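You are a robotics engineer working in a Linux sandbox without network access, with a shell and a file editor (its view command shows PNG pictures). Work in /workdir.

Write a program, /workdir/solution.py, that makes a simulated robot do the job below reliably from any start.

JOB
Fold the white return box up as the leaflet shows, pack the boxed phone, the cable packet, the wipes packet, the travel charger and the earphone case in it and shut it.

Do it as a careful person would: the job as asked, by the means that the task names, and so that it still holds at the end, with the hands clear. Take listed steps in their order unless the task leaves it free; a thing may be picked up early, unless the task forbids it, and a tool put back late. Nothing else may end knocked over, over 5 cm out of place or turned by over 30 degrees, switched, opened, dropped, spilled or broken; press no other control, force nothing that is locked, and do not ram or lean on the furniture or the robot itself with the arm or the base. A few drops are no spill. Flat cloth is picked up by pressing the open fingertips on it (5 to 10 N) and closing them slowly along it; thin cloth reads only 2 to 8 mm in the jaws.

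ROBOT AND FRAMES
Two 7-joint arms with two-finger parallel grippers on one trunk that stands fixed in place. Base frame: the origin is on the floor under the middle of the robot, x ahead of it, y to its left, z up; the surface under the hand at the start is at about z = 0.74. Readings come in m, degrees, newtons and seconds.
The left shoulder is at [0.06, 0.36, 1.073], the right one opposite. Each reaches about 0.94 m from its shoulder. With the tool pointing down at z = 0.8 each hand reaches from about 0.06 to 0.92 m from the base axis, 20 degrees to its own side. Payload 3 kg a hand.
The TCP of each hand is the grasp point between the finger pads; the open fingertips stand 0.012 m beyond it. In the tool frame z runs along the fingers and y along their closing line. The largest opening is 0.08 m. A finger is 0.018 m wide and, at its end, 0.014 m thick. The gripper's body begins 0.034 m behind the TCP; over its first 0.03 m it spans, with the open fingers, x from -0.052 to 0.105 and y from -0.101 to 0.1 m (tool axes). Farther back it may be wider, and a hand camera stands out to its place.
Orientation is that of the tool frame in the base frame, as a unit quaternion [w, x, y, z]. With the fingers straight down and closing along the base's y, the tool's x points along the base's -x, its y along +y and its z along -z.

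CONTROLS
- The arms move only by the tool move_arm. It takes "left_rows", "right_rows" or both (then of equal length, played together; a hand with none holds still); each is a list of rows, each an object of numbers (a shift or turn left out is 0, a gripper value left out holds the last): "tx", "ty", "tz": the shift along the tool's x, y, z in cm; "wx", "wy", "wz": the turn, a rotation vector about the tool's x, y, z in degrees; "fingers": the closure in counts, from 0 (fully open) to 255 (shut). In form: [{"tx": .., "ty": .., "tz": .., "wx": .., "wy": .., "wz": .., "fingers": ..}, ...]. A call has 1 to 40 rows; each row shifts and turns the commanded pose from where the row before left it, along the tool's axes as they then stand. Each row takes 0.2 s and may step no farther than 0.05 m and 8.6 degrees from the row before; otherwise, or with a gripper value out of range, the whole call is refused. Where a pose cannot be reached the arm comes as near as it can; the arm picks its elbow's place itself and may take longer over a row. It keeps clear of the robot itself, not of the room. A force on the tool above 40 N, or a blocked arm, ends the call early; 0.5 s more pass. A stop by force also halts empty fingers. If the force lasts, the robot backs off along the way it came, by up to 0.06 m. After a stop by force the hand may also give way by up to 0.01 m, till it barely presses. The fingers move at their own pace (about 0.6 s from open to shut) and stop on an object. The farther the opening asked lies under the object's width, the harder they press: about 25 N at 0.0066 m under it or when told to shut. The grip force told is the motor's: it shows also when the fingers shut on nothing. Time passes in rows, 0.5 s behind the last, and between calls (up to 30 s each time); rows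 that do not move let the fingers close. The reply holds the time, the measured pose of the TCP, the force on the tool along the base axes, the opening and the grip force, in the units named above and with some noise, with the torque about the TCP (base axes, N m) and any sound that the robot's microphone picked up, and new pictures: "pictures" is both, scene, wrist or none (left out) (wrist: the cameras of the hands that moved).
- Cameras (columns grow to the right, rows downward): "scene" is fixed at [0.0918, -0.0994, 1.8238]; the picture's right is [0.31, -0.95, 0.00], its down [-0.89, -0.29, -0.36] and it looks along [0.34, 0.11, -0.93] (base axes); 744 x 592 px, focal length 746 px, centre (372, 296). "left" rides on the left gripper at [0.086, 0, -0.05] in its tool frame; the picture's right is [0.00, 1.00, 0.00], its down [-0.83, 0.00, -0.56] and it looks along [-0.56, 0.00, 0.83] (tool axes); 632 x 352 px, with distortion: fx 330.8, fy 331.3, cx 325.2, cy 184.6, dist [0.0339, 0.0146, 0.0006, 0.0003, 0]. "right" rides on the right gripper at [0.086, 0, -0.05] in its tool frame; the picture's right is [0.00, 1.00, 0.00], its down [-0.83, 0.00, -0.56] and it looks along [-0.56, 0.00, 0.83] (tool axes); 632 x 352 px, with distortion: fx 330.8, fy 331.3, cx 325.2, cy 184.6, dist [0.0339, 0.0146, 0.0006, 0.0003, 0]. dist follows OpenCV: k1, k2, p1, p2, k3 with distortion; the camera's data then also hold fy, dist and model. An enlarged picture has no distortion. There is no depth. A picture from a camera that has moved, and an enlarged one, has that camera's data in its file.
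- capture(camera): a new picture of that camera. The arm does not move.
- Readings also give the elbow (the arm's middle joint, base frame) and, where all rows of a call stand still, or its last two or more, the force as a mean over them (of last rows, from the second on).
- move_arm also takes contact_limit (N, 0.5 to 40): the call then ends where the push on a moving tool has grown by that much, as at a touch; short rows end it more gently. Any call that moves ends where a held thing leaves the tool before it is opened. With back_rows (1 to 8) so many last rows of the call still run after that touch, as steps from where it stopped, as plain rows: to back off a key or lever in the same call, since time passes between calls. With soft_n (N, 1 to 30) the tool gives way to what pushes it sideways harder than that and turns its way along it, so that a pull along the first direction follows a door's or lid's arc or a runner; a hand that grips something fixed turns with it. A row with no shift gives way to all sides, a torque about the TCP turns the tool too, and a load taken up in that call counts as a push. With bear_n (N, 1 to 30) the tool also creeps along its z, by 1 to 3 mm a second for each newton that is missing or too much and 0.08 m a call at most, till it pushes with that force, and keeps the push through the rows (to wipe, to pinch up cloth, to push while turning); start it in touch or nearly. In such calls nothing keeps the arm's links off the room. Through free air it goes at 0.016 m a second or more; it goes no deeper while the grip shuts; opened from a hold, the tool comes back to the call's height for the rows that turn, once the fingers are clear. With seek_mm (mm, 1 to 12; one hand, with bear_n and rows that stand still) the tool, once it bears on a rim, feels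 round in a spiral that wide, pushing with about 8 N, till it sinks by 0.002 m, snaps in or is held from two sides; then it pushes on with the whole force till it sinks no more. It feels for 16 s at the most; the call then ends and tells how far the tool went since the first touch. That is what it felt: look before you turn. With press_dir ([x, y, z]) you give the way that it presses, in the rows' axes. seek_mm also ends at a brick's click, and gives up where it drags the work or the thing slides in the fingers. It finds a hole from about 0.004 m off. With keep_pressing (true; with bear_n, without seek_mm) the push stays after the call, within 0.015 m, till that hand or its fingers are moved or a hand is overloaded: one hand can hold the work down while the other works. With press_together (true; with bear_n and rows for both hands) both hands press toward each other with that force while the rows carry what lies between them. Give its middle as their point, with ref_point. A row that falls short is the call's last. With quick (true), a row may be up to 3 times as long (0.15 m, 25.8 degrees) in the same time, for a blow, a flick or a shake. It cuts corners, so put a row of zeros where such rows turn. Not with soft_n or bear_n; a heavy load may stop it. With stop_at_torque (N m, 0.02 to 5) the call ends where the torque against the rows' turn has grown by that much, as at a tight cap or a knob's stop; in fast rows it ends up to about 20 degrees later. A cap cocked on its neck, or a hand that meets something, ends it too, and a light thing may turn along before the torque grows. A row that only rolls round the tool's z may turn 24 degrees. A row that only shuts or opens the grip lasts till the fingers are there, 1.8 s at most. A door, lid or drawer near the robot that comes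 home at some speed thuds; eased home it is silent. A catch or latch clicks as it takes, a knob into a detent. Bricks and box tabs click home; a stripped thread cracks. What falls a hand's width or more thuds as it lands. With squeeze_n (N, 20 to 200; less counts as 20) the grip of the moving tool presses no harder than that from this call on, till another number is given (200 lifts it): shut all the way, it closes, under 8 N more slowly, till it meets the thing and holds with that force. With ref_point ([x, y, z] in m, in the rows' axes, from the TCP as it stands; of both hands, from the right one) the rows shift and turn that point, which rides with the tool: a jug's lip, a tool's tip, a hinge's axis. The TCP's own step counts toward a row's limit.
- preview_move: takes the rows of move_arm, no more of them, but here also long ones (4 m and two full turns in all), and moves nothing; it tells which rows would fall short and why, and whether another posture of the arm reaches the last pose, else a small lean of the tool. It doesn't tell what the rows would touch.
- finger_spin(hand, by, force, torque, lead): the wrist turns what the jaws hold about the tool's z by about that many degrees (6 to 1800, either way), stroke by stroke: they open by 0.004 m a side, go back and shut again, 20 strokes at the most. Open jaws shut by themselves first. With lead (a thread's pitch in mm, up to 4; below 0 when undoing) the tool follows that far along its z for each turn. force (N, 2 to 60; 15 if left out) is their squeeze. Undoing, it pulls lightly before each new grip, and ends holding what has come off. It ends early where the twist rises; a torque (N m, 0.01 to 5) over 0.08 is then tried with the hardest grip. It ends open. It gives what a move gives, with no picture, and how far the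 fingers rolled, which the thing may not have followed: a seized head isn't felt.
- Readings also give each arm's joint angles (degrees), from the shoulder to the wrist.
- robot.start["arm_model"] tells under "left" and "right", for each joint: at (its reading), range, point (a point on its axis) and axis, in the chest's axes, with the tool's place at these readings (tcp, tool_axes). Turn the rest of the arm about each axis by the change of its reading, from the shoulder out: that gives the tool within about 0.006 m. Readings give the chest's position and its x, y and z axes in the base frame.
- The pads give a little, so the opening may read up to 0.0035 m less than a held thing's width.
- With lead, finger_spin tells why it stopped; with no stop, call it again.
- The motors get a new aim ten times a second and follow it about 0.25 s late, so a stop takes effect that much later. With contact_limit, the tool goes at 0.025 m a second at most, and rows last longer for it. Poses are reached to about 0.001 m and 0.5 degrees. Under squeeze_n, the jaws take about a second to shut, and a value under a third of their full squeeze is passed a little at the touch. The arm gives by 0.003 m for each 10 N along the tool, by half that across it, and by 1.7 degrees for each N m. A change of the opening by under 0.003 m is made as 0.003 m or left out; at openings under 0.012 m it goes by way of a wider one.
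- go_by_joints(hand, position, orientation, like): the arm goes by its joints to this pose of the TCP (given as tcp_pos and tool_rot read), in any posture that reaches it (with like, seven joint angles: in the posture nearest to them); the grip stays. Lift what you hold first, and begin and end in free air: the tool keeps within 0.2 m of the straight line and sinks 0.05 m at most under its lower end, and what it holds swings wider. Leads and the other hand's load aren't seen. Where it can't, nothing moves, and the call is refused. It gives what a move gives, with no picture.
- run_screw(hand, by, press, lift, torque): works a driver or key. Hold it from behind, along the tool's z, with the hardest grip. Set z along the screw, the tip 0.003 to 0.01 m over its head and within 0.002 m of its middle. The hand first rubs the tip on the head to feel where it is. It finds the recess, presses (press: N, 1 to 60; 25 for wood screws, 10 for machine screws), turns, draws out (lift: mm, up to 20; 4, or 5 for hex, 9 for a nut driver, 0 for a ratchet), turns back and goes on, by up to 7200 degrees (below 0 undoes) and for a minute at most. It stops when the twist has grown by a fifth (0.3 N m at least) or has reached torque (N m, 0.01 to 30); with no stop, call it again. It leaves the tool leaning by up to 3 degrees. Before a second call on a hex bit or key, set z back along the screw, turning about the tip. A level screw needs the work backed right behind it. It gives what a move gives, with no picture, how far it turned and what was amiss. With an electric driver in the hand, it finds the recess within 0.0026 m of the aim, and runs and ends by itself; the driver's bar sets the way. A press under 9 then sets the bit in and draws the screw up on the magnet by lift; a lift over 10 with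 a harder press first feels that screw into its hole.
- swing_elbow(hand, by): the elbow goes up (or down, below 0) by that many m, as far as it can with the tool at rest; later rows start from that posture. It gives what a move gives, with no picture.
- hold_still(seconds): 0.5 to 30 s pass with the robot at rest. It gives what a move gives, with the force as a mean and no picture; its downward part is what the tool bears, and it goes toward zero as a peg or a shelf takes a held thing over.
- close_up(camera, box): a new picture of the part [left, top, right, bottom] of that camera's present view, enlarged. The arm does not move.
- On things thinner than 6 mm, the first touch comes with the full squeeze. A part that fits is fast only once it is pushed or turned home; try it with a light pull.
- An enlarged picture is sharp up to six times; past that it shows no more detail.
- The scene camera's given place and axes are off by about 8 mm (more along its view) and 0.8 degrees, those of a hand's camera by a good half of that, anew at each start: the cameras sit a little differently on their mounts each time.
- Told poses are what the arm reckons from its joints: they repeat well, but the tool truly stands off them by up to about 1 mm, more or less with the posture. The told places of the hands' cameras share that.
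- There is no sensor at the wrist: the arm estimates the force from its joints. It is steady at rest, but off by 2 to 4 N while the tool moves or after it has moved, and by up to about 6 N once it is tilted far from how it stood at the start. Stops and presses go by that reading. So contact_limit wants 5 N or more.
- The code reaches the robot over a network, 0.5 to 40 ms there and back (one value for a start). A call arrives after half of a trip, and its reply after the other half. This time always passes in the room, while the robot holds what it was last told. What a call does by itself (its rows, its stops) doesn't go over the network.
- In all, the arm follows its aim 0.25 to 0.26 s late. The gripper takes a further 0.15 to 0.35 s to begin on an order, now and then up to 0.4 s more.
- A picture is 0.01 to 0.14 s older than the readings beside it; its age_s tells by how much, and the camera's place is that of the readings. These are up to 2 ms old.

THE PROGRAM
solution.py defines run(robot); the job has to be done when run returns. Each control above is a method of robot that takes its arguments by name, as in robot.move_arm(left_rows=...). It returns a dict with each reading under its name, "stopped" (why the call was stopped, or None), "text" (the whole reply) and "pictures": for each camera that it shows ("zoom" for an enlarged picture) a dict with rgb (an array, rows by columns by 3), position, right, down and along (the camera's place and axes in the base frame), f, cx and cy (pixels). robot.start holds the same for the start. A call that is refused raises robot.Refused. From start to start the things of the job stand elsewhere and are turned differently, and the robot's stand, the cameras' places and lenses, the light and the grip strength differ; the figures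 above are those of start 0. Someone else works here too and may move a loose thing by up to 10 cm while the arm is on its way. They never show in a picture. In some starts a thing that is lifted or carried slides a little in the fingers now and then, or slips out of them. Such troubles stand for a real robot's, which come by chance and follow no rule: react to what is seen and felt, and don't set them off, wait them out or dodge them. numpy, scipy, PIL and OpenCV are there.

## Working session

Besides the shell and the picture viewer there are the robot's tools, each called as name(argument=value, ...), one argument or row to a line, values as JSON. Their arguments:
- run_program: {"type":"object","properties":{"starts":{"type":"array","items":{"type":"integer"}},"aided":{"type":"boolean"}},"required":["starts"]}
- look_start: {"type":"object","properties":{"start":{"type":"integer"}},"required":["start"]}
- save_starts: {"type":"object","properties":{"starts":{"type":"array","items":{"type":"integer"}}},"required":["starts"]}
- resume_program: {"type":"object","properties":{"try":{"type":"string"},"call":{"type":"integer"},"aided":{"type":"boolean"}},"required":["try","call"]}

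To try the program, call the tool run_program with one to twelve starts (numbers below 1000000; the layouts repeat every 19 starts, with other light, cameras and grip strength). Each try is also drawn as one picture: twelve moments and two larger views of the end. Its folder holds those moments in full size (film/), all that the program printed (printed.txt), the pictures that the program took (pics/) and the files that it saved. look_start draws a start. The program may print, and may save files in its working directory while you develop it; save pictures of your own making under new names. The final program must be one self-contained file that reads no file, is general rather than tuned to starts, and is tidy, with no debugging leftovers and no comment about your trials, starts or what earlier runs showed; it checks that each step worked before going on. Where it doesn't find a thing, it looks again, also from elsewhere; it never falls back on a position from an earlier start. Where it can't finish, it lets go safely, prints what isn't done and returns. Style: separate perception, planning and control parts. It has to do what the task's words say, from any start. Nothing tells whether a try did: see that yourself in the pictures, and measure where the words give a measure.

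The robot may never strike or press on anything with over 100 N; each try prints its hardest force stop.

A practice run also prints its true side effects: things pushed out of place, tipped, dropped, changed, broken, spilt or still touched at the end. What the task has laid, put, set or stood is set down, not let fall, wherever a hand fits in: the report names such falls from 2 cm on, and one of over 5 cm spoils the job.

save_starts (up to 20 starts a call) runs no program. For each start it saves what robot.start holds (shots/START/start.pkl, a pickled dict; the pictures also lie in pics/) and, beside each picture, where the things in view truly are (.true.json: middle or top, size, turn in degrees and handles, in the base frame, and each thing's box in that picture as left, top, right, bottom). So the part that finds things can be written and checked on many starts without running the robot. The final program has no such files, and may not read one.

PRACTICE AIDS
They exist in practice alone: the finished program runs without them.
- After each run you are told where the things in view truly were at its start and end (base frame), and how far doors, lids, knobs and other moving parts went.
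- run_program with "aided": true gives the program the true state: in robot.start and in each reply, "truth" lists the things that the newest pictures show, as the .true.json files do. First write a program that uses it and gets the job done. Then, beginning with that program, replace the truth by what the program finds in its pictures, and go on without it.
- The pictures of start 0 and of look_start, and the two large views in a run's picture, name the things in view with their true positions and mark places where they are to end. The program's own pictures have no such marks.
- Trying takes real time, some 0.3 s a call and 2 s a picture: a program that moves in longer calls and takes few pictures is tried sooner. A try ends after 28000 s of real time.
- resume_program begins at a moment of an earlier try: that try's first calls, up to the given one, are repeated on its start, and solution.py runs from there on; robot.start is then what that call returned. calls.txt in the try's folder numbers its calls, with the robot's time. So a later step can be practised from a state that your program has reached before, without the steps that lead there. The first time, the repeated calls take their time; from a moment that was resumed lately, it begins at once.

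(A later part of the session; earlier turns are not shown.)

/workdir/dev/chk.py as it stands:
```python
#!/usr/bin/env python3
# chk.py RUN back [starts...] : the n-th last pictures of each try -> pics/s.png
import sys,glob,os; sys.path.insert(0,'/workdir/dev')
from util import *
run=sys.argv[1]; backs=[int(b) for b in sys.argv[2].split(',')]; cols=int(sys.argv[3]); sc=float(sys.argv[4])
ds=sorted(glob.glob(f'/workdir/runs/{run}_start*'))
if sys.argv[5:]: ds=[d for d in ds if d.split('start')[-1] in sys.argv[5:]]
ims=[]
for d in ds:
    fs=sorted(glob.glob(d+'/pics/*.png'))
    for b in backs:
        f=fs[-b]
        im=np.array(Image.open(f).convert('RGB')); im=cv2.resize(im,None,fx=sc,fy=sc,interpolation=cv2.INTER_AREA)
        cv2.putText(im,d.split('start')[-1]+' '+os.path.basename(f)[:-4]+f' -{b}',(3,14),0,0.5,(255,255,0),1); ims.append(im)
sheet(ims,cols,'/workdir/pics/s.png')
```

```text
truly, parts that move: white return box wall top turns from 90 (shut) to 0 (open) degrees: -0 at the start, -0 to 86.9 on the way, 86.4 at the end; white return box inner wall turns from 90 (shut) to 0 (open) degrees: -0 at the start, -0 to 123.5 on the way, 92.9 at the end; white return box right front ear turns from 90 (shut) to 0 (open) degrees: -0 at the start, -18.7 to 153.2 on the way, 89.6 at the end; white return box front wall turns from 90 (shut) to 0 (open) degrees: -0 at the start, -0.1 to 90.6 on the way, 89.5 at the end; white return box lid turns from 90 (shut) to 0 (open) degrees: -0 at the start, -0.1 to 92.5 on the way, 92.5 at the end; white return box right side turns from 90 (shut) to 0 (open) degrees: 0 at the start, 0 to 152.8 on the way, 89.5 at the end; white return box lid flap turns from 90 (shut) to 0 (open) degrees: 0 at the start, 0 to 103.6 on the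 way, 87.7 at the end; white return box right lid wing turns from 90 (shut) to 0 (open) degrees: 0 at the start, 0 to 150 on the way, 88.1 at the end
The box is folded, packed and shut.

start 209: the program ran to its end; ended at 1038 s after 637 calls; force stops 0; side effects: none; picture: runs/075_start209/film.png
truly, at the start (base frame, m): white return box middle [0.462, 0.033, 0.741], turned 163.0 degrees; boxed phone middle [0.413, 0.399, 0.748], turned 134.0 degrees; white return box inside top [0.461, 0.031, 0.743], turned 163.0 degrees; cable packet middle [0.342, 0.261, 0.75], turned 105.0 degrees; wipes packet middle [0.598, -0.187, 0.749], turned 23.0 degrees; travel charger middle [0.551, -0.36, 0.751], turned -103.0 degrees; earphone case middle [0.347, -0.419, 0.751], turned 111.0 degrees; white return box left lid wing middle [0.513, -0.206, 0.741], turned to 0.0 degrees (shut 90.0, open 0.0); white return box left back ear middle [0.554, -0.107, 0.741], turned to 0.0 degrees (shut 90.0, open 0.0); white return box lid middle [0.402, -0.17, 0.741], turned to -0.0 degrees (shut 90.0, open 0.0); leaflet middle [0.757, 0.051, 0.873], turned -90.0 degrees; white return box lid flap middle [0.373, -0.264, 0.741], turned to 0.0 degrees (shut 90.0, open 0.0); white return box inner wall middle [0.51, 0.193, 0.741], turned to -0.0 degrees (shut 90.0, open 0.0); white return box left front ear middle [0.615, 0.099, 0.741], turned to -0.0 degrees (shut 90.0, open 0.0); white return box wall top middle [0.501, 0.165, 0.741], turned to -0.0 degrees (shut 90.0, open 0.0); white return box back wall middle [0.431, -0.071, 0.741], turned to -0.0 degrees (shut 90.0, open 0.0)
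truly, at the end (base frame, m): white return box inside top [0.466, 0.036, 0.743], turned -180.0 degrees; white return box wall top middle [0.466, 0.117, 0.795], turned to 86.6 degrees (shut 90.0, open 0.0); white return box front wall middle [0.466, 0.12, 0.768], turned to 89.5 degrees (shut 90.0, open 0.0); white return box inner wall middle [0.466, 0.113, 0.769], turned to 92.6 degrees (shut 90.0, open 0.0)
truly, parts that move: white return box left lid wing turns from 90 (shut) to 0 (open) degrees: 0 at the start, 0 to 148.3 on the way, 88.1 at the end; white return box left back ear turns from 90 (shut) to 0 (open) degrees: 0 at the start, -28.7 to 155.6 on the way, 90.8 at the end; white return box lid turns from 90 (shut) to 0 (open) degrees: -0 at the start, -0.1 to 92.7 on the way, 92.7 at the end; white return box lid flap turns from 90 (shut) to 0 (open) degrees: 0 at the start, -0.1 to 105.4 on the way, 87.5 at the end; white return box inner wall turns from 90 (shut) to 0 (open) degrees: -0 at the start, -0 to 124.4 on the way, 92.6 at the end; white return box left front ear turns from 90 (shut) to 0 (open) degrees: -0 at the start, -28.3 to 153.3 on the way, 89.6 at the end; white return box wall top turns from 90 (shut) to 0 (open) degrees: -0 at the start, -1 to 87.1 on the way, 86.6 at the end; white return box back wall turns from 90 (shut) to 0 (open) degrees: -0 at the start, -1.2 to 90.5 on the way, 89.8 at the end
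The box is folded, packed and shut.

start 210: the program ran to its end; ended at 976 s after 630 calls; force stops 1, the hardest at 40 N; side effects: none; picture: runs/075_start210/film.png
truly, at the start (base frame, m): white return box middle [0.534, -0.162, 0.741], turned -173.0 degrees; boxed phone middle [0.616, 0.263, 0.748], turned 107.0 degrees; white return box inside top [0.534, -0.164, 0.743], turned -173.0 degrees; cable packet middle [0.659, 0.112, 0.75], turned -147.0 degrees; wipes packet middle [0.782, -0.472, 0.749], turned 80.0 degrees; travel charger middle [0.514, -0.587, 0.751], turned 74.0 degrees; earphone case middle [0.856, -0.411, 0.751], turned 65.0 degrees; white return box left front ear middle [0.649, -0.04, 0.741], turned to -0.0 degrees (shut 90.0, open 0.0); white return box inner wall middle [0.514, 0.004, 0.741], turned to -0.0 degrees (shut 90.0, open 0.0); white return box wall top middle [0.518, -0.025, 0.741], turned to -0.0 degrees (shut 90.0, open 0.0); white return box front wall middle [0.521, -0.055, 0.741], turned to -0.0 degrees (shut 90.0, open 0.0); white return box right lid wing middle [0.443, -0.389, 0.741], turned to 0.0 degrees (shut 90.0, open 0.0); white return box lid flap middle [0.571, -0.47, 0.741], turned to 0.0 degrees (shut 90.0, open 0.0); white return box left side middle [0.661, -0.147, 0.741], turned to 0.0 degrees (shut 90.0, open 0.0); white return box lid middle [0.559, -0.372, 0.741], turned to 0.0 degrees (shut 90.0, open 0.0); white return box right back ear middle [0.42, -0.284, 0.741], turned to 0.0 degrees (shut 90.0, open 0.0)
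truly, at the end (base frame, m): white return box wall top middle [0.562, 0.117, 0.795], turned to 86.2 degrees (shut 90.0, open 0.0); white return box front wall middle [0.562, 0.12, 0.768], turned to 89.5 degrees (shut 90.0, open 0.0)
truly, parts that move: white return box left front ear turns from 90 (shut) to 0 (open) degrees: -0 at the start, -29.2 to 154 on the way, 89.6 at the end; white return box inner wall turns from 90 (shut) to 0 (open) degrees: -0 at the start, -0 to 124.4 on the way, 93 at the end; white return box wall top turns from 90 (shut) to 0 (open) degrees: -0 at the start, -0 to 86.6 on the way, 86.2 at the end; white return box front wall turns from 90 (shut) to 0 (open) degrees: -0 at the start, -0 to 91 on the way, 89.5 at the end; white return box right lid wing turns from 90 (shut) to 0 (open) degrees: 0 at the start, 0 to 149.1 on the way, 88 at the end; white return box lid flap turns from 90 (shut) to 0 (open) degrees: 0 at the start, 0 to 102.3 on the way, 85.7 at the end; white return box left side turns from 90 (shut) to 0 (open) degrees: 0 at the start, 0 to 148.7 on the way, 89.7 at the end; white return box lid turns from 90 (shut) to 0 (open) degrees: 0 at the start, -0.2 to 94.1 on the way, 94.1 at the end
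Trouble folding the side: the left hand stopped: stopped in row 6 (right hand): the force on the tool passed its limit at 40 N (the readings are from after the stop); the commanded pose is now the measured one.
The box is folded, packed and shut.

start 213: the program ran to its end; ended at 1016 s after 668 calls; force stops 1, the hardest at 40 N; side effects: none; picture: runs/075_start213/film.png
truly, at the start (base frame, m): white return box middle [0.526, -0.01, 0.741], turned -171.0 degrees; boxed phone middle [0.472, 0.268, 0.748], turned -12.0 degrees; white return box inside top [0.526, -0.011, 0.743], turned -171.0 degrees; cable packet middle [0.668, 0.226, 0.75], turned 157.0 degrees; wipes packet middle [0.788, -0.262, 0.749], turned 125.0 degrees; travel charger middle [0.615, -0.471, 0.751], turned 108.0 degrees; earphone case middle [0.416, -0.361, 0.751], turned 107.0 degrees; white return box right lid wing middle [0.442, -0.239, 0.741], turned to 0.0 degrees (shut 90.0, open 0.0); white return box lid middle [0.558, -0.219, 0.741], turned to 0.0 degrees (shut 90.0, open 0.0); white return box right back ear middle [0.416, -0.135, 0.741], turned to 0.0 degrees (shut 90.0, open 0.0); white return box lid flap middle [0.572, -0.316, 0.741], turned to 0.0 degrees (shut 90.0, open 0.0); white return box back wall middle [0.542, -0.117, 0.741], turned to -0.0 degrees (shut 90.0, open 0.0); white return box inner wall middle [0.501, 0.156, 0.741], turned to -0.0 degrees (shut 90.0, open 0.0); white return box wall top middle [0.506, 0.127, 0.741], turned to -0.0 degrees (shut 90.0, open 0.0); white return box front wall middle [0.51, 0.098, 0.741], turned to -0.0 degrees (shut 90.0, open 0.0); white return box right front ear middle [0.384, 0.078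, 0.741], turned to -0.0 degrees (shut 90.0, open 0.0)
truly, at the end (base frame, m): white return box wall top middle [0.509, 0.116, 0.795], turned to 85.7 degrees (shut 90.0, open 0.0); white return box front wall middle [0.509, 0.12, 0.768], turned to 89.5 degrees (shut 90.0, open 0.0); white return box inner wall middle [0.509, 0.113, 0.769], turned to 93.5 degrees (shut 90.0, open 0.0); white return box lid flap middle [0.509, 0.109, 0.767], turned to 87.6 degrees (shut 90.0, open 0.0)
truly, parts that move: white return box right lid wing turns from 90 (shut) to 0 (open) degrees: 0 at the start, 0 to 150.8 on the way, 88.6 at the end; white return box lid turns from 90 (shut) to 0 (open) degrees: 0 at the start, -0.3 to 92.5 on the way, 92.5 at the end; white return box right back ear turns from 90 (shut) to 0 (open) degrees: 0 at the start, -45.9 to 153.4 on the way, 90 at the end; white return box lid flap turns from 90 (shut) to 0 (open) degrees: 0 at the start, 0 to 104.9 on the way, 87.6 at the end; white return box back wall turns from 90 (shut) to 0 (open) degrees: -0 at the start, -1.3 to 90.5 on the way, 89.4 at the end; white return box inner wall turns from 90 (shut) to 0 (open) degrees: -0 at the start, -0 to 123.6 on the way, 93.5 at the end; white return box wall top turns from 90 (shut) to 0 (open) degrees: -0 at the start, -0.8 to 86.1 on the way, 85.7 at the end; white return box front wall turns from 90 (shut) to 0 (open) degrees: -0 at the start, -0 to 91.2 on the way, 89.5 at the end
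Trouble making room: the left hand stopped: stopped in row 1 (left hand): the force on the tool changed by as much as was asked; the commanded pose now lies on the row's line, as far along as the tool got.
Trouble folding the side: the left hand stopped: stopped in row 7 (right hand): the force on the tool passed its limit at 40 N (the readings are from after the stop); the commanded pose is now the measured one.
Trouble packing the boxed phone: the left hand stopped: stopped in row 5 (left hand): the held thing left the tool; the commanded pose is now the measured one.
The box is folded, packed and shut.

start 215: the program ran to its end; ended at 953 s after 615 calls; force stops 1, the hardest at 40 N; side effects: none; picture: runs/075_start215/film.png
truly, at the start (base frame, m): white return box middle [0.575, -0.014, 0.741], turned -168.0 degrees; boxed phone middle [0.653, 0.319, 0.748], turned -126.0 degrees; white return box inside top [0.575, -0.016, 0.743], turned -168.0 degrees; wipes packet middle [0.649, -0.449, 0.749], turned 53.0 degrees; travel charger middle [0.478, -0.405, 0.751], turned -48.0 degrees; earphone case middle [0.782, -0.454, 0.751], turned 167.0 degrees; white return box right lid wing middle [0.506, -0.249, 0.741], turned to 0.0 degrees (shut 90.0, open 0.0); white return box lid middle [0.62, -0.22, 0.741], turned to 0.0 degrees (shut 90.0, open 0.0); white return box front wall middle [0.552, 0.092, 0.741], turned to -0.0 degrees (shut 90.0, open 0.0); white return box right back ear middle [0.473, -0.146, 0.741], turned to 0.0 degrees (shut 90.0, open 0.0); white return box wall top middle [0.546, 0.121, 0.741], turned to -0.0 degrees (shut 90.0, open 0.0); white return box inner wall middle [0.539, 0.15, 0.741], turned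 to -0.0 degrees (shut 90.0, open 0.0); white return box lid flap middle [0.641, -0.317, 0.741], turned to 0.0 degrees (shut 90.0, open 0.0); white return box back wall middle [0.598, -0.12, 0.741], turned to -0.0 degrees (shut 90.0, open 0.0); white return box left front ear middle [0.677, 0.118, 0.741], turned to -0.0 degrees (shut 90.0, open 0.0); white return box right front ear middle [0.427, 0.064, 0.741], turned to -0.0 degrees (shut 90.0, open 0.0)
truly, at the end (base frame, m): white return box wall top middle [0.582, 0.113, 0.795], turned to 87.0 degrees (shut 90.0, open 0.0)
truly, parts that move: white return box right lid wing turns from 90 (shut) to 0 (open) degrees: 0 at the start, 0 to 150 on the way, 88 at the end; white return box lid turns from 90 (shut) to 0 (open) degrees: 0 at the start, -0.1 to 92.4 on the way, 92.4 at the end; white return box front wall turns from 90 (shut) to 0 (open) degrees: -0 at the start, -0.1 to 90.6 on the way, 89.5 at the end; white return box right back ear turns from 90 (shut) to 0 (open) degrees: 0 at the start, -44.3 to 154.7 on the way, 89.6 at the end; white return box wall top turns from 90 (shut) to 0 (open) degrees: -0 at the start, -0 to 87.6 on the way, 87 at the end; white return box inner wall turns from 90 (shut) to 0 (open) degrees: -0 at the start, -0 to 121.6 on the way, 92.2 at the end; white return box lid flap turns from 90 (shut) to 0 (open) degrees: 0 at the start, 0 to 102.5 on the way, 87.7 at the end; white return box back wall turns from 90 (shut) to 0 (open) degrees: -0 at the start, -1.5 to 90.5 on the way, 89.7 at the end
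Trouble folding the side: the left hand stopped: stopped in row 7 (right hand): the force on the tool passed its limit at 40 N (the readings are from after the stop); the commanded pose is now the measured one.
The box is folded, packed and shut.

start 219: the program ran to its end; ended at 917 s after 594 calls; force stops 1, the hardest at 40 N; side effects: none; picture: runs/075_start219/film.png
truly, at the start (base frame, m): white return box middle [0.554, 0.002, 0.741], turned 167.0 degrees; boxed phone middle [0.466, 0.348, 0.748], turned -63.0 degrees; white return box inside top [0.553, 0.0, 0.743], turned 167.0 degrees; cable packet middle [0.722, 0.277, 0.75], turned -42.0 degrees; wipes packet middle [0.713, -0.371, 0.749], turned -65.0 degrees; travel charger middle [0.76, -0.106, 0.751], turned 34.0 degrees; earphone case middle [0.553, -0.421, 0.751], turned 22.0 degrees; white return box lid flap middle [0.482, -0.3, 0.741], turned to 0.0 degrees (shut 90.0, open 0.0); white return box lid middle [0.505, -0.204, 0.741], turned to -0.0 degrees (shut 90.0, open 0.0); white return box inner wall middle [0.592, 0.165, 0.741], turned to -0.0 degrees (shut 90.0, open 0.0); white return box wall top middle [0.586, 0.136, 0.741], turned to -0.0 degrees (shut 90.0, open 0.0); white return box left lid wing middle [0.619, -0.234, 0.741], turned to 0.0 degrees (shut 90.0, open 0.0); white return box left front ear middle [0.703, 0.077, 0.741], turned to -0.0 degrees (shut 90.0, open 0.0); white return box front wall middle [0.579, 0.107, 0.741], turned to -0.0 degrees (shut 90.0, open 0.0); white return box right lid wing middle [0.39, -0.18, 0.741], turned to 0.0 degrees (shut 90.0, open 0.0); white return box back wall middle [0.529, -0.104, 0.741],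 turned to -0.0 degrees (shut 90.0, open 0.0)
truly, at the end (base frame, m): white return box wall top middle [0.582, 0.116, 0.795], turned to 85.7 degrees (shut 90.0, open 0.0)
truly, parts that move: white return box lid flap turns from 90 (shut) to 0 (open) degrees: 0 at the start, 0 to 104 on the way, 85.7 at the end; white return box lid turns from 90 (shut) to 0 (open) degrees: -0 at the start, -0.1 to 94.1 on the way, 94.1 at the end; white return box inner wall turns from 90 (shut) to 0 (open) degrees: -0 at the start, -0 to 120.6 on the way, 93.5 at the end; white return box wall top turns from 90 (shut) to 0 (open) degrees: -0 at the start, -0 to 86.2 on the way, 85.7 at the end; white return box left lid wing turns from 90 (shut) to 0 (open) degrees: 0 at the start, 0 to 147.2 on the way, 88 at the end; white return box left front ear turns from 90 (shut) to 0 (open) degrees: -0 at the start, -24.5 to 154.6 on the way, 89.6 at the end; white return box front wall turns from 90 (shut) to 0 (open) degrees: -0 at the start, -0 to 90.8 on the way, 89.5 at the end; white return box right lid wing turns from 90 (shut) to 0 (open) degrees: 0 at the start, 0 to 150.3 on the way, 88.2 at the end
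Trouble folding the side: the left hand stopped: stopped in row 12 (right hand): the force on the tool passed its limit at 40 N (the readings are from after the stop); the commanded pose is now the measured one.
The box is folded, packed and shut.
```

```bash
cd /workdir; tail -60 runs/075_start204/calls.txt | cut -c1-220; python3 dev/chk.py 075 12,11,10,9,8,7,6,5,4,3,2,1 3 0.75 204
```

```text
533 832.0 s move_arm
534 833.2 s go_by_joints
535 834.7 s go_by_joints
536 836.1 s go_by_joints
537 837.4 s move_arm
538 838.8 s go_by_joints
539 840.2 s go_by_joints
540 840.2 s capture
541 840.3 s capture
542 846.5 s go_by_joints
543 848.0 s go_by_joints
544 848.0 s capture
545 849.9 s move_arm
546 851.9 s move_arm
547 852.6 s move_arm
548 853.5 s move_arm
549 854.2 s move_arm
550 854.3 s capture
551 856.6 s go_by_joints
552 857.9 s go_by_joints
553 859.5 s move_arm
554 862.2 s move_arm
555 864.0 s move_arm
556 865.1 s move_arm
557 866.3 s move_arm
558 867.0 s move_arm
559 868.7 s move_arm
560 869.9 s go_by_joints
561 871.3 s go_by_joints
562 872.7 s go_by_joints
563 873.9 s move_arm
564 875.4 s go_by_joints
565 876.8 s go_by_joints
566 876.8 s capture
567 876.9 s capture
568 879.9 s go_by_joints
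569 881.3 s go_by_joints
570 881.3 s capture
571 883.1 s move_arm
572 885.2 s move_arm
573 885.9 s move_arm
574 886.8 s move_arm
575 887.8 s move_arm
576 887.8 s capture
577 890.0 s go_by_joints
578 891.4 s go_by_joints
579 892.7 s move_arm
580 895.5 s move_arm
581 897.3 s move_arm
582 898.4 s move_arm
583 899.3 s move_arm
584 900.0 s move_arm
585 901.7 s move_arm
586 902.9 s move_arm
587 903.6 s move_arm
588 905.5 s go_by_joints
589 907.3 s go_by_joints
590 909.1 s go_by_joints
591 910.8 s go_by_joints
592 912.3 s go_by_joints
```

View /workdir/pics/s.png

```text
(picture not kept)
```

View /workdir/runs/075_start204/film.png

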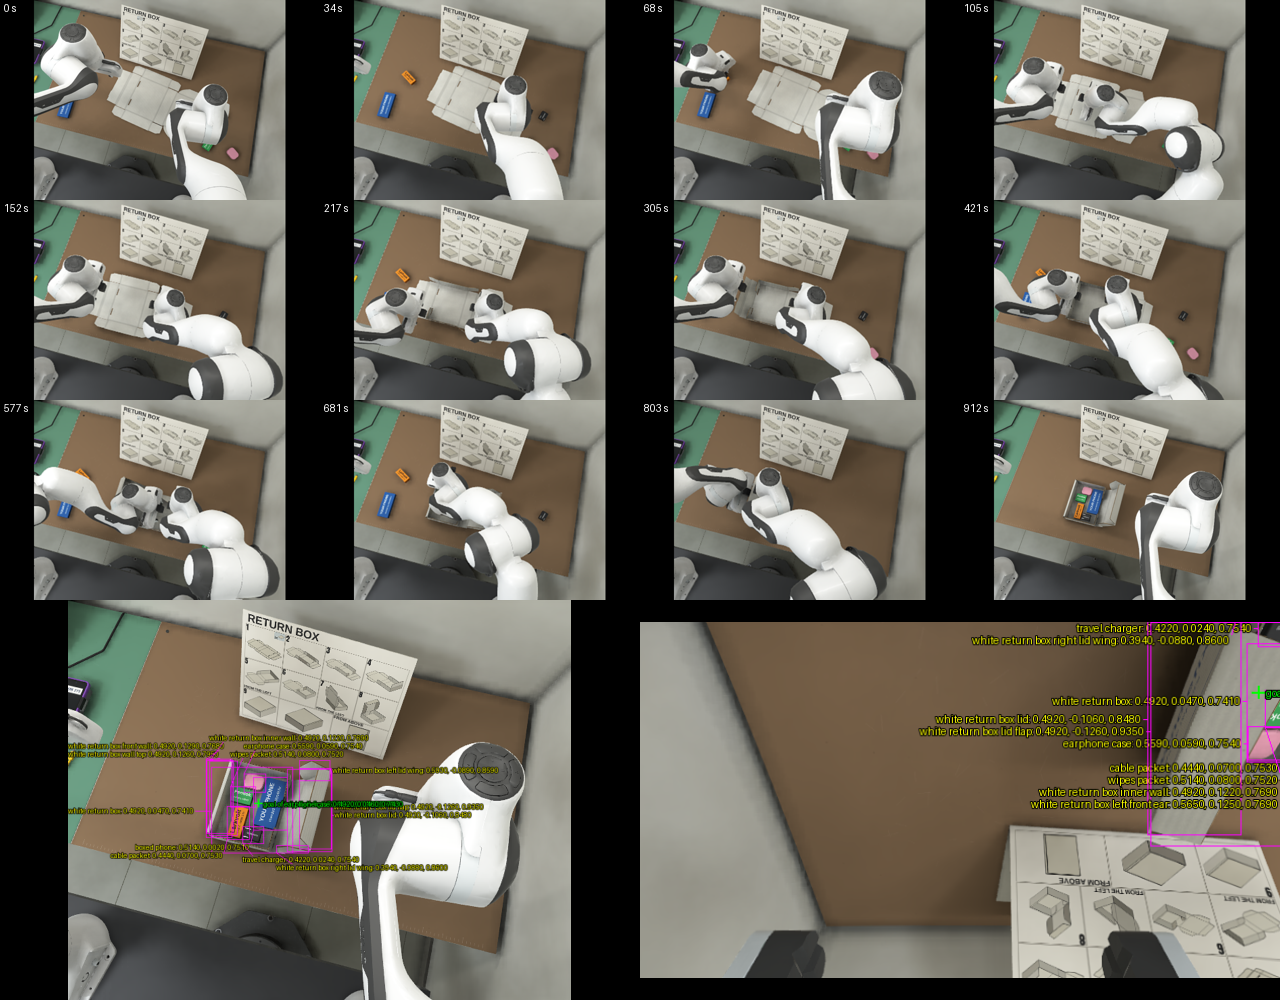

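```bash
cd /workdir; wc -l dev/src/*; cat dev/build.py; cat dev/harness.py
```

```text
   109 dev/src/0_head.py
   160 dev/src/1_models.py
   155 dev/src/2_arm.py
   449 dev/src/3_see.py
   520 dev/src/4_plan.py
    83 dev/src/5_arms.py
   235 dev/src/6_work.py
   249 dev/src/7_fold.py
   343 dev/src/8_job.py
  2303 total
#!/usr/bin/env python3
"""build.py final | [until=NAME] [troubles=N] [resume=RUNDIR:CALL]   (build.py list RUNDIR shows checkpoints)"""
import sys,glob,pickle,zlib,base64
src=''.join(open(f).read() for f in sorted(glob.glob('/workdir/dev/src/*.py')))
a=sys.argv[1:]
def checks(r): return pickle.load(open(glob.glob(f'/workdir/runs/{r}*/checks.pkl')[0] if '_start' not in r else f'/workdir/runs/{r}/checks.pkl','rb'))
if a and a[0]=='list':
    print('; '.join('%d %s'%(c['n'],c['label']) for c in checks(a[1]))); sys.exit()
if a!=['final']:
    o=dict(x.split('=',1) for x in a); state=None
    if 'resume' in o:
        r,n=o['resume'].split(':'); c=[c for c in checks(r) if c['n']==int(n)][-1]; print('resume',r,n,c['label'])
        state=base64.b64encode(zlib.compress(pickle.dumps(c))).decode()
    src+=open('/workdir/dev/harness.py').read()+'CONFIG = %r\n'%dict(until=o.get('until','~'),troubles=int(o.get('troubles',2)),state=state)
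    if 'extra' in o: src+=open(o['extra']).read()
open('/workdir/solution.py','w').write(src); compile(src,'solution.py','exec'); print('built',len(src.splitlines()),'lines')


# ================= development harness (not part of the final program) =================
import pickle, traceback, time, base64, zlib
_L = open('log.txt', 'w'); _C = open('moves.txt', 'w'); _S = {'n': 0, 'truth': {}, 'job': None, 't': 0, 'step': 0}
_LOOKS, _CHECKS = [], []
_HOLDS = {k: v for k, v in globals().items() if isinstance(v, Hold)}
def _log(*a): _L.write('%d t%.0f ' % (_S['n'], _S['t']) + ' '.join(map(str, a)) + '\n'); _L.flush()
def _where(): return '>'.join(f.name for f in traceback.extract_stack() if f.name in _NAMES and f.name not in ('go', 'run', 'move', 'attempt', 'call', 'insist', 'fold_until'))
_NAMES = {n for c in (Arms, Worker, Folder, Job, Eyes) for n in vars(c)} - {'__init__'}
_PN = {('side', 1): 'right side', ('side', -1): 'left side', 'front': 'front wall', 'top': 'wall top', 'inner': 'inner wall', 'back': 'back wall', 'lid': 'lid', 'flap': 'lid flap', ('wing', 1): 'right lid wing', ('wing', -1): 'left lid wing'}
for _k, _a in ((1, 'right'), (-1, 'left')):
    for _e, _b in ((1, 'back'), (-1, 'front')): _PN['ear', _k, _e] = _a + ' ' + _b + ' ear'
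def _short(n): return n if isinstance(n, str) else n[0] + ''.join('+' if k > 0 else '-' for k in n[1:])
def _true_fold(n):
    t = _S['truth'].get('white return box ' + _PN[n]); return t.get('now') if t else None
def _f(v, k=1, d=0): return '[' + ' '.join('%.*f' % (d, x * k) for x in v) + ']'
class _Proxy:
    def __init__(s, robot): s.robot, s.start, s.Refused = robot, robot.start, robot.Refused; s.take(robot.start)
    def take(s, r):
        _S['t'] = r.get('t', _S['t'])
        for t in r.get('truth') or []: _S['truth'][t['name']] = dict(t, n=_S['n'])
    def __getattr__(s, name):
        def f(**k):
            _S['n'] += 1
            try: r = getattr(s.robot, name)(**k)
            except s.Refused as e: _log('REFUSED', name, _where(), e); raise
            s.take(r); j = _S['job']; out = []
            if name != 'capture':
                for h in HANDS:
                    if k.get(h + '_rows') or k.get('hand') == h or name == 'hold_still':
                        p, F = np.array(r[h + '_tcp_pos']), np.array(r[h + '_ft_force'])
                        if j.box: p, F = j.box.frame.from_base(p), F @ j.box.frame.axes
                        out.append('%s %s F%s w%.1f q%s' % (h[0], _f(p, 1000, 1), _f(F), r[h + '_gripper_width'] * 1000, _f(r[h + '_joint angles'])))
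                    elif j.held and h == j.holder(j.held):
                        out.append('H%s T%s' % (_f(np.array(r[h + '_ft_force']) @ j.box.frame.axes), _f(np.array(r[h + '_ft_torque']) @ j.box.frame.axes, 1, 1)))
            heard = [l for l in r['text'].split('\n') if 'heard' in l or 'reach' in l or 'meet' in l]
            _C.write('%d t%.1f %s %s %s %s %s\n' % (_S['n'], _S['t'], name, _where(), ' | '.join(out), r['stopped'] or '', ' '.join(heard)[:200])); _C.flush()
            if r['stopped'] and 'contact_limit' not in k or heard: _log('!', _where(), r['stopped'] or '', ' '.join(heard)[:200])
            return r
        return f
def _state(j):
    return dict(n=_S['n'], step=_S['step'], mounts=j.eyes.mounts.copy(), table=j.eyes.table.copy(), room=j.room and (*j.room[:3], tuple(j.room.leaflet)),
                box=j.box and (tuple(j.box.frame), dict(j.box.folds)), held=[k for k, v in _HOLDS.items() if v is j.held], things={k: tuple(v) for k, v in j.things.items()},
                packed=list(j.packed), fallen=dict(j.fallen), aims={h: tuple(v) for h, v in j.arms.aims.items()}, expected=dict(j.expected), clicks=j.arms.clicks, truth=dict(_S['truth']))
def _restore(j, s):
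    _S.update(n=s['n'], step=s['step'], truth={**s['truth'], **_S['truth']}); j.eyes.mounts.update(s['mounts']); j.eyes.table = s['table']
    if s['room']: j.room = Room(*s['room'][:3], Frame(*s['room'][3])); j.planner = Planner(j.room); j.eyes.table_edge = j.room.near
    if s['box']: j.box = Box(Frame(*s['box'][0]), s['box'][1])
    j.held = _HOLDS[s['held'][0]] if s['held'] else None; j.things = {k: Frame(*v) for k, v in s['things'].items()}; j.packed = s['packed']; j.fallen = s.get('fallen', {})
    j.arms.aims = {h: Pose(*v) for h, v in s['aims'].items()}; j.expected = s.get('expected', {}); j.arms.clicks = s['clicks']
def _check(label):
    _CHECKS.append(dict(_state(_S['job']), label=label)); pickle.dump(_CHECKS, open('checks.pkl', 'wb'))
def _wrap(owner, name):
    def deco(fn):
        real = owner[name] if isinstance(owner, dict) else getattr(owner, name)
        new = lambda *a, **k: fn(real, *a, **k)
        owner.__setitem__(name, new) if isinstance(owner, dict) else setattr(owner, name, new)
    return deco
@_wrap(Eyes, 'view')
def _(real, s, hand):
    v = real(s, hand); v.n = _S['n']; return v
def _views(vs): return [(v.n, v.camera, _S['job'].eyes.mounts[v.camera].copy(), _S['job'].eyes.table.get(v.camera), zlib.compress(v.usable.tobytes())) for v in vs]
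def _dump(rec): _LOOKS.append(dict(rec, n=_S['n'], truth=dict(_S['truth']))); pickle.dump(_LOOKS, open('looks.pkl', 'wb'))
def _box_error(b):
    t = _S['truth'].get('white return box')
    a, c = b.placements()['floor']
    return '' if not t else 'err%s %.1f' % (_f(((c + a @ vec(0, 0, .0015) - t['centre']) @ b.frame.axes)[:2], 1000, 1), wrap(b.frame.yaw - t['yaw']))
@_wrap(globals(), 'locate_box')
def _(real, views, box, ranges=(), *a, **k):
    t0 = time.process_time(); b = real(views, box, ranges, *a, **k)
    _dump(dict(kind='box', views=_views(views), box=(tuple(box.frame), box.folds), ranges=ranges, args=(a, k), found=b and (tuple(b.frame), b.folds)))
    if not b: _log('look', _where(), 'NOT FOUND'); return b
    parts = []
    for n, v in b.folds.items():
        t = _true_fold(n) if n in _PN else None
        if n in ranges or (t is not None and abs(t - v) > 4 and _S['truth']['white return box ' + _PN[n]]['n'] > _S['n'] - 2 and not (n == 'back' and b.fold('tip'))): parts.append('%s%s %.0f/%s' % ('*' * (n in ranges), _short(n), v, '?' if t is None else '%.0f' % t))
    moved = np.linalg.norm(b.frame.origin - box.frame.origin) * 1000
    if parts or moved > 2 or 'hold' not in _where(): _log('look', _where().split('>')[-2:][0] if 'hold' not in _where() else 'hold', 'moved %.0f' % moved, _box_error(b), ' '.join(parts), 'cpu %.0f' % (time.process_time() - t0))
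    return b
@_wrap(globals(), 'sight_thing')
def _(real, view, name, allowed, height=0.0, fallen=False):
    s = real(view, name, allowed, height, fallen); t = _S['truth'].get(name); w = _where()
    if 'notice' not in w: _dump(dict(kind='thing', views=_views([view]), name=name, height=height, found=s and (tuple(s.frame), *s[1:])))
    if t:
        e = s and ((s.frame.origin - t['centre'])[:2], wrap(s.frame.yaw - t['yaw'], 180))
        if '>sight>' in w or (s and s.whole > .9 and np.abs(e[0]).max() > .006):
            _log('sight', w.replace('>sight_nearby', '').split('>')[-2], name, s and 'err%s %.1f wh %.2f lv %.0f mf %.1f%s' % (_f(e[0], 1000, 1), e[1], s.whole, s.level * 1000, s.misfit * 1000, ' tilt %.0f/%s' % (np.linalg.norm(s.tilt), t['tilt']) if s.tilt.any() or t['tilt'] else ''), 'true in box', _f(_S['job'].box.frame.from_base(np.array(t['centre'])), 1000, 1), '%.1f' % wrap(t['yaw'] - _S['job'].box.frame.yaw, 180))
    return s
@_wrap(Worker, 'insist')
def _(real, s, what, action, *a, **k):
    def act():
        _check(what); action()
    return real(s, what, act, *a, **k)
@_wrap(Job, 'put')
def _(real, s, name, tr, *a, **k):
    _log('put', name, tr.grip.hand, _f(s.things[name], 1, 2), '->', _f(tr.target, 1, 2), 'lean %.0f' % np.degrees(np.arccos(-tr.grip.pose.axes[2, 2]))); return real(s, name, tr, *a, **k)
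class _Stop(BaseException): pass
_print = print
def print(*a):
    _print(*a); _log('PRINT', *a)
    if a[0].startswith('Trouble'):
        _S['troubles'] = _S.get('troubles', 0) + 1
        if _S['troubles'] > CONFIG['troubles']: raise _Stop()
@_wrap(Job, 'steps')
def _(real, j):
    _S['job'] = j; out = []
    if CONFIG['state']: _restore(j, pickle.loads(zlib.decompress(base64.b64decode(CONFIG['state']))))
    for i, (name, step) in enumerate(real(j)):
        def go(i=i, name=name, step=step):
            _S['step'] = i; _check('STEP ' + name); _log('==', name)
            try: step()
            except Failed: raise
            except Exception: _log(traceback.format_exc()); raise
            if i == 0: _log('room', _f(j.room[:3], 1, 3), _f(j.room.leaflet, 1, 3), 'box', _f(j.box.frame, 1, 3))
            if i == 1: _log('calibrated', _f(j.room[:3], 1, 3), _box_error(j.box), 'work', _f(work_frame(j.room, j.box.frame), 1, 3))
            if name.startswith(CONFIG['until']): _S['step'] = i + 1; _check('END'); raise _Stop()
        if i >= _S['step']: out.append((name, go))
    return out
_run = run
def run(robot):
    try: _run(_Proxy(robot))
    except _Stop: pass
    except Exception: _log(traceback.format_exc())
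    _log('end cpu %.0f' % time.process_time(), ' '.join('%s %.0f' % (_short(n), _true_fold(n)) for n in _PN if _true_fold(n) is not None))
```

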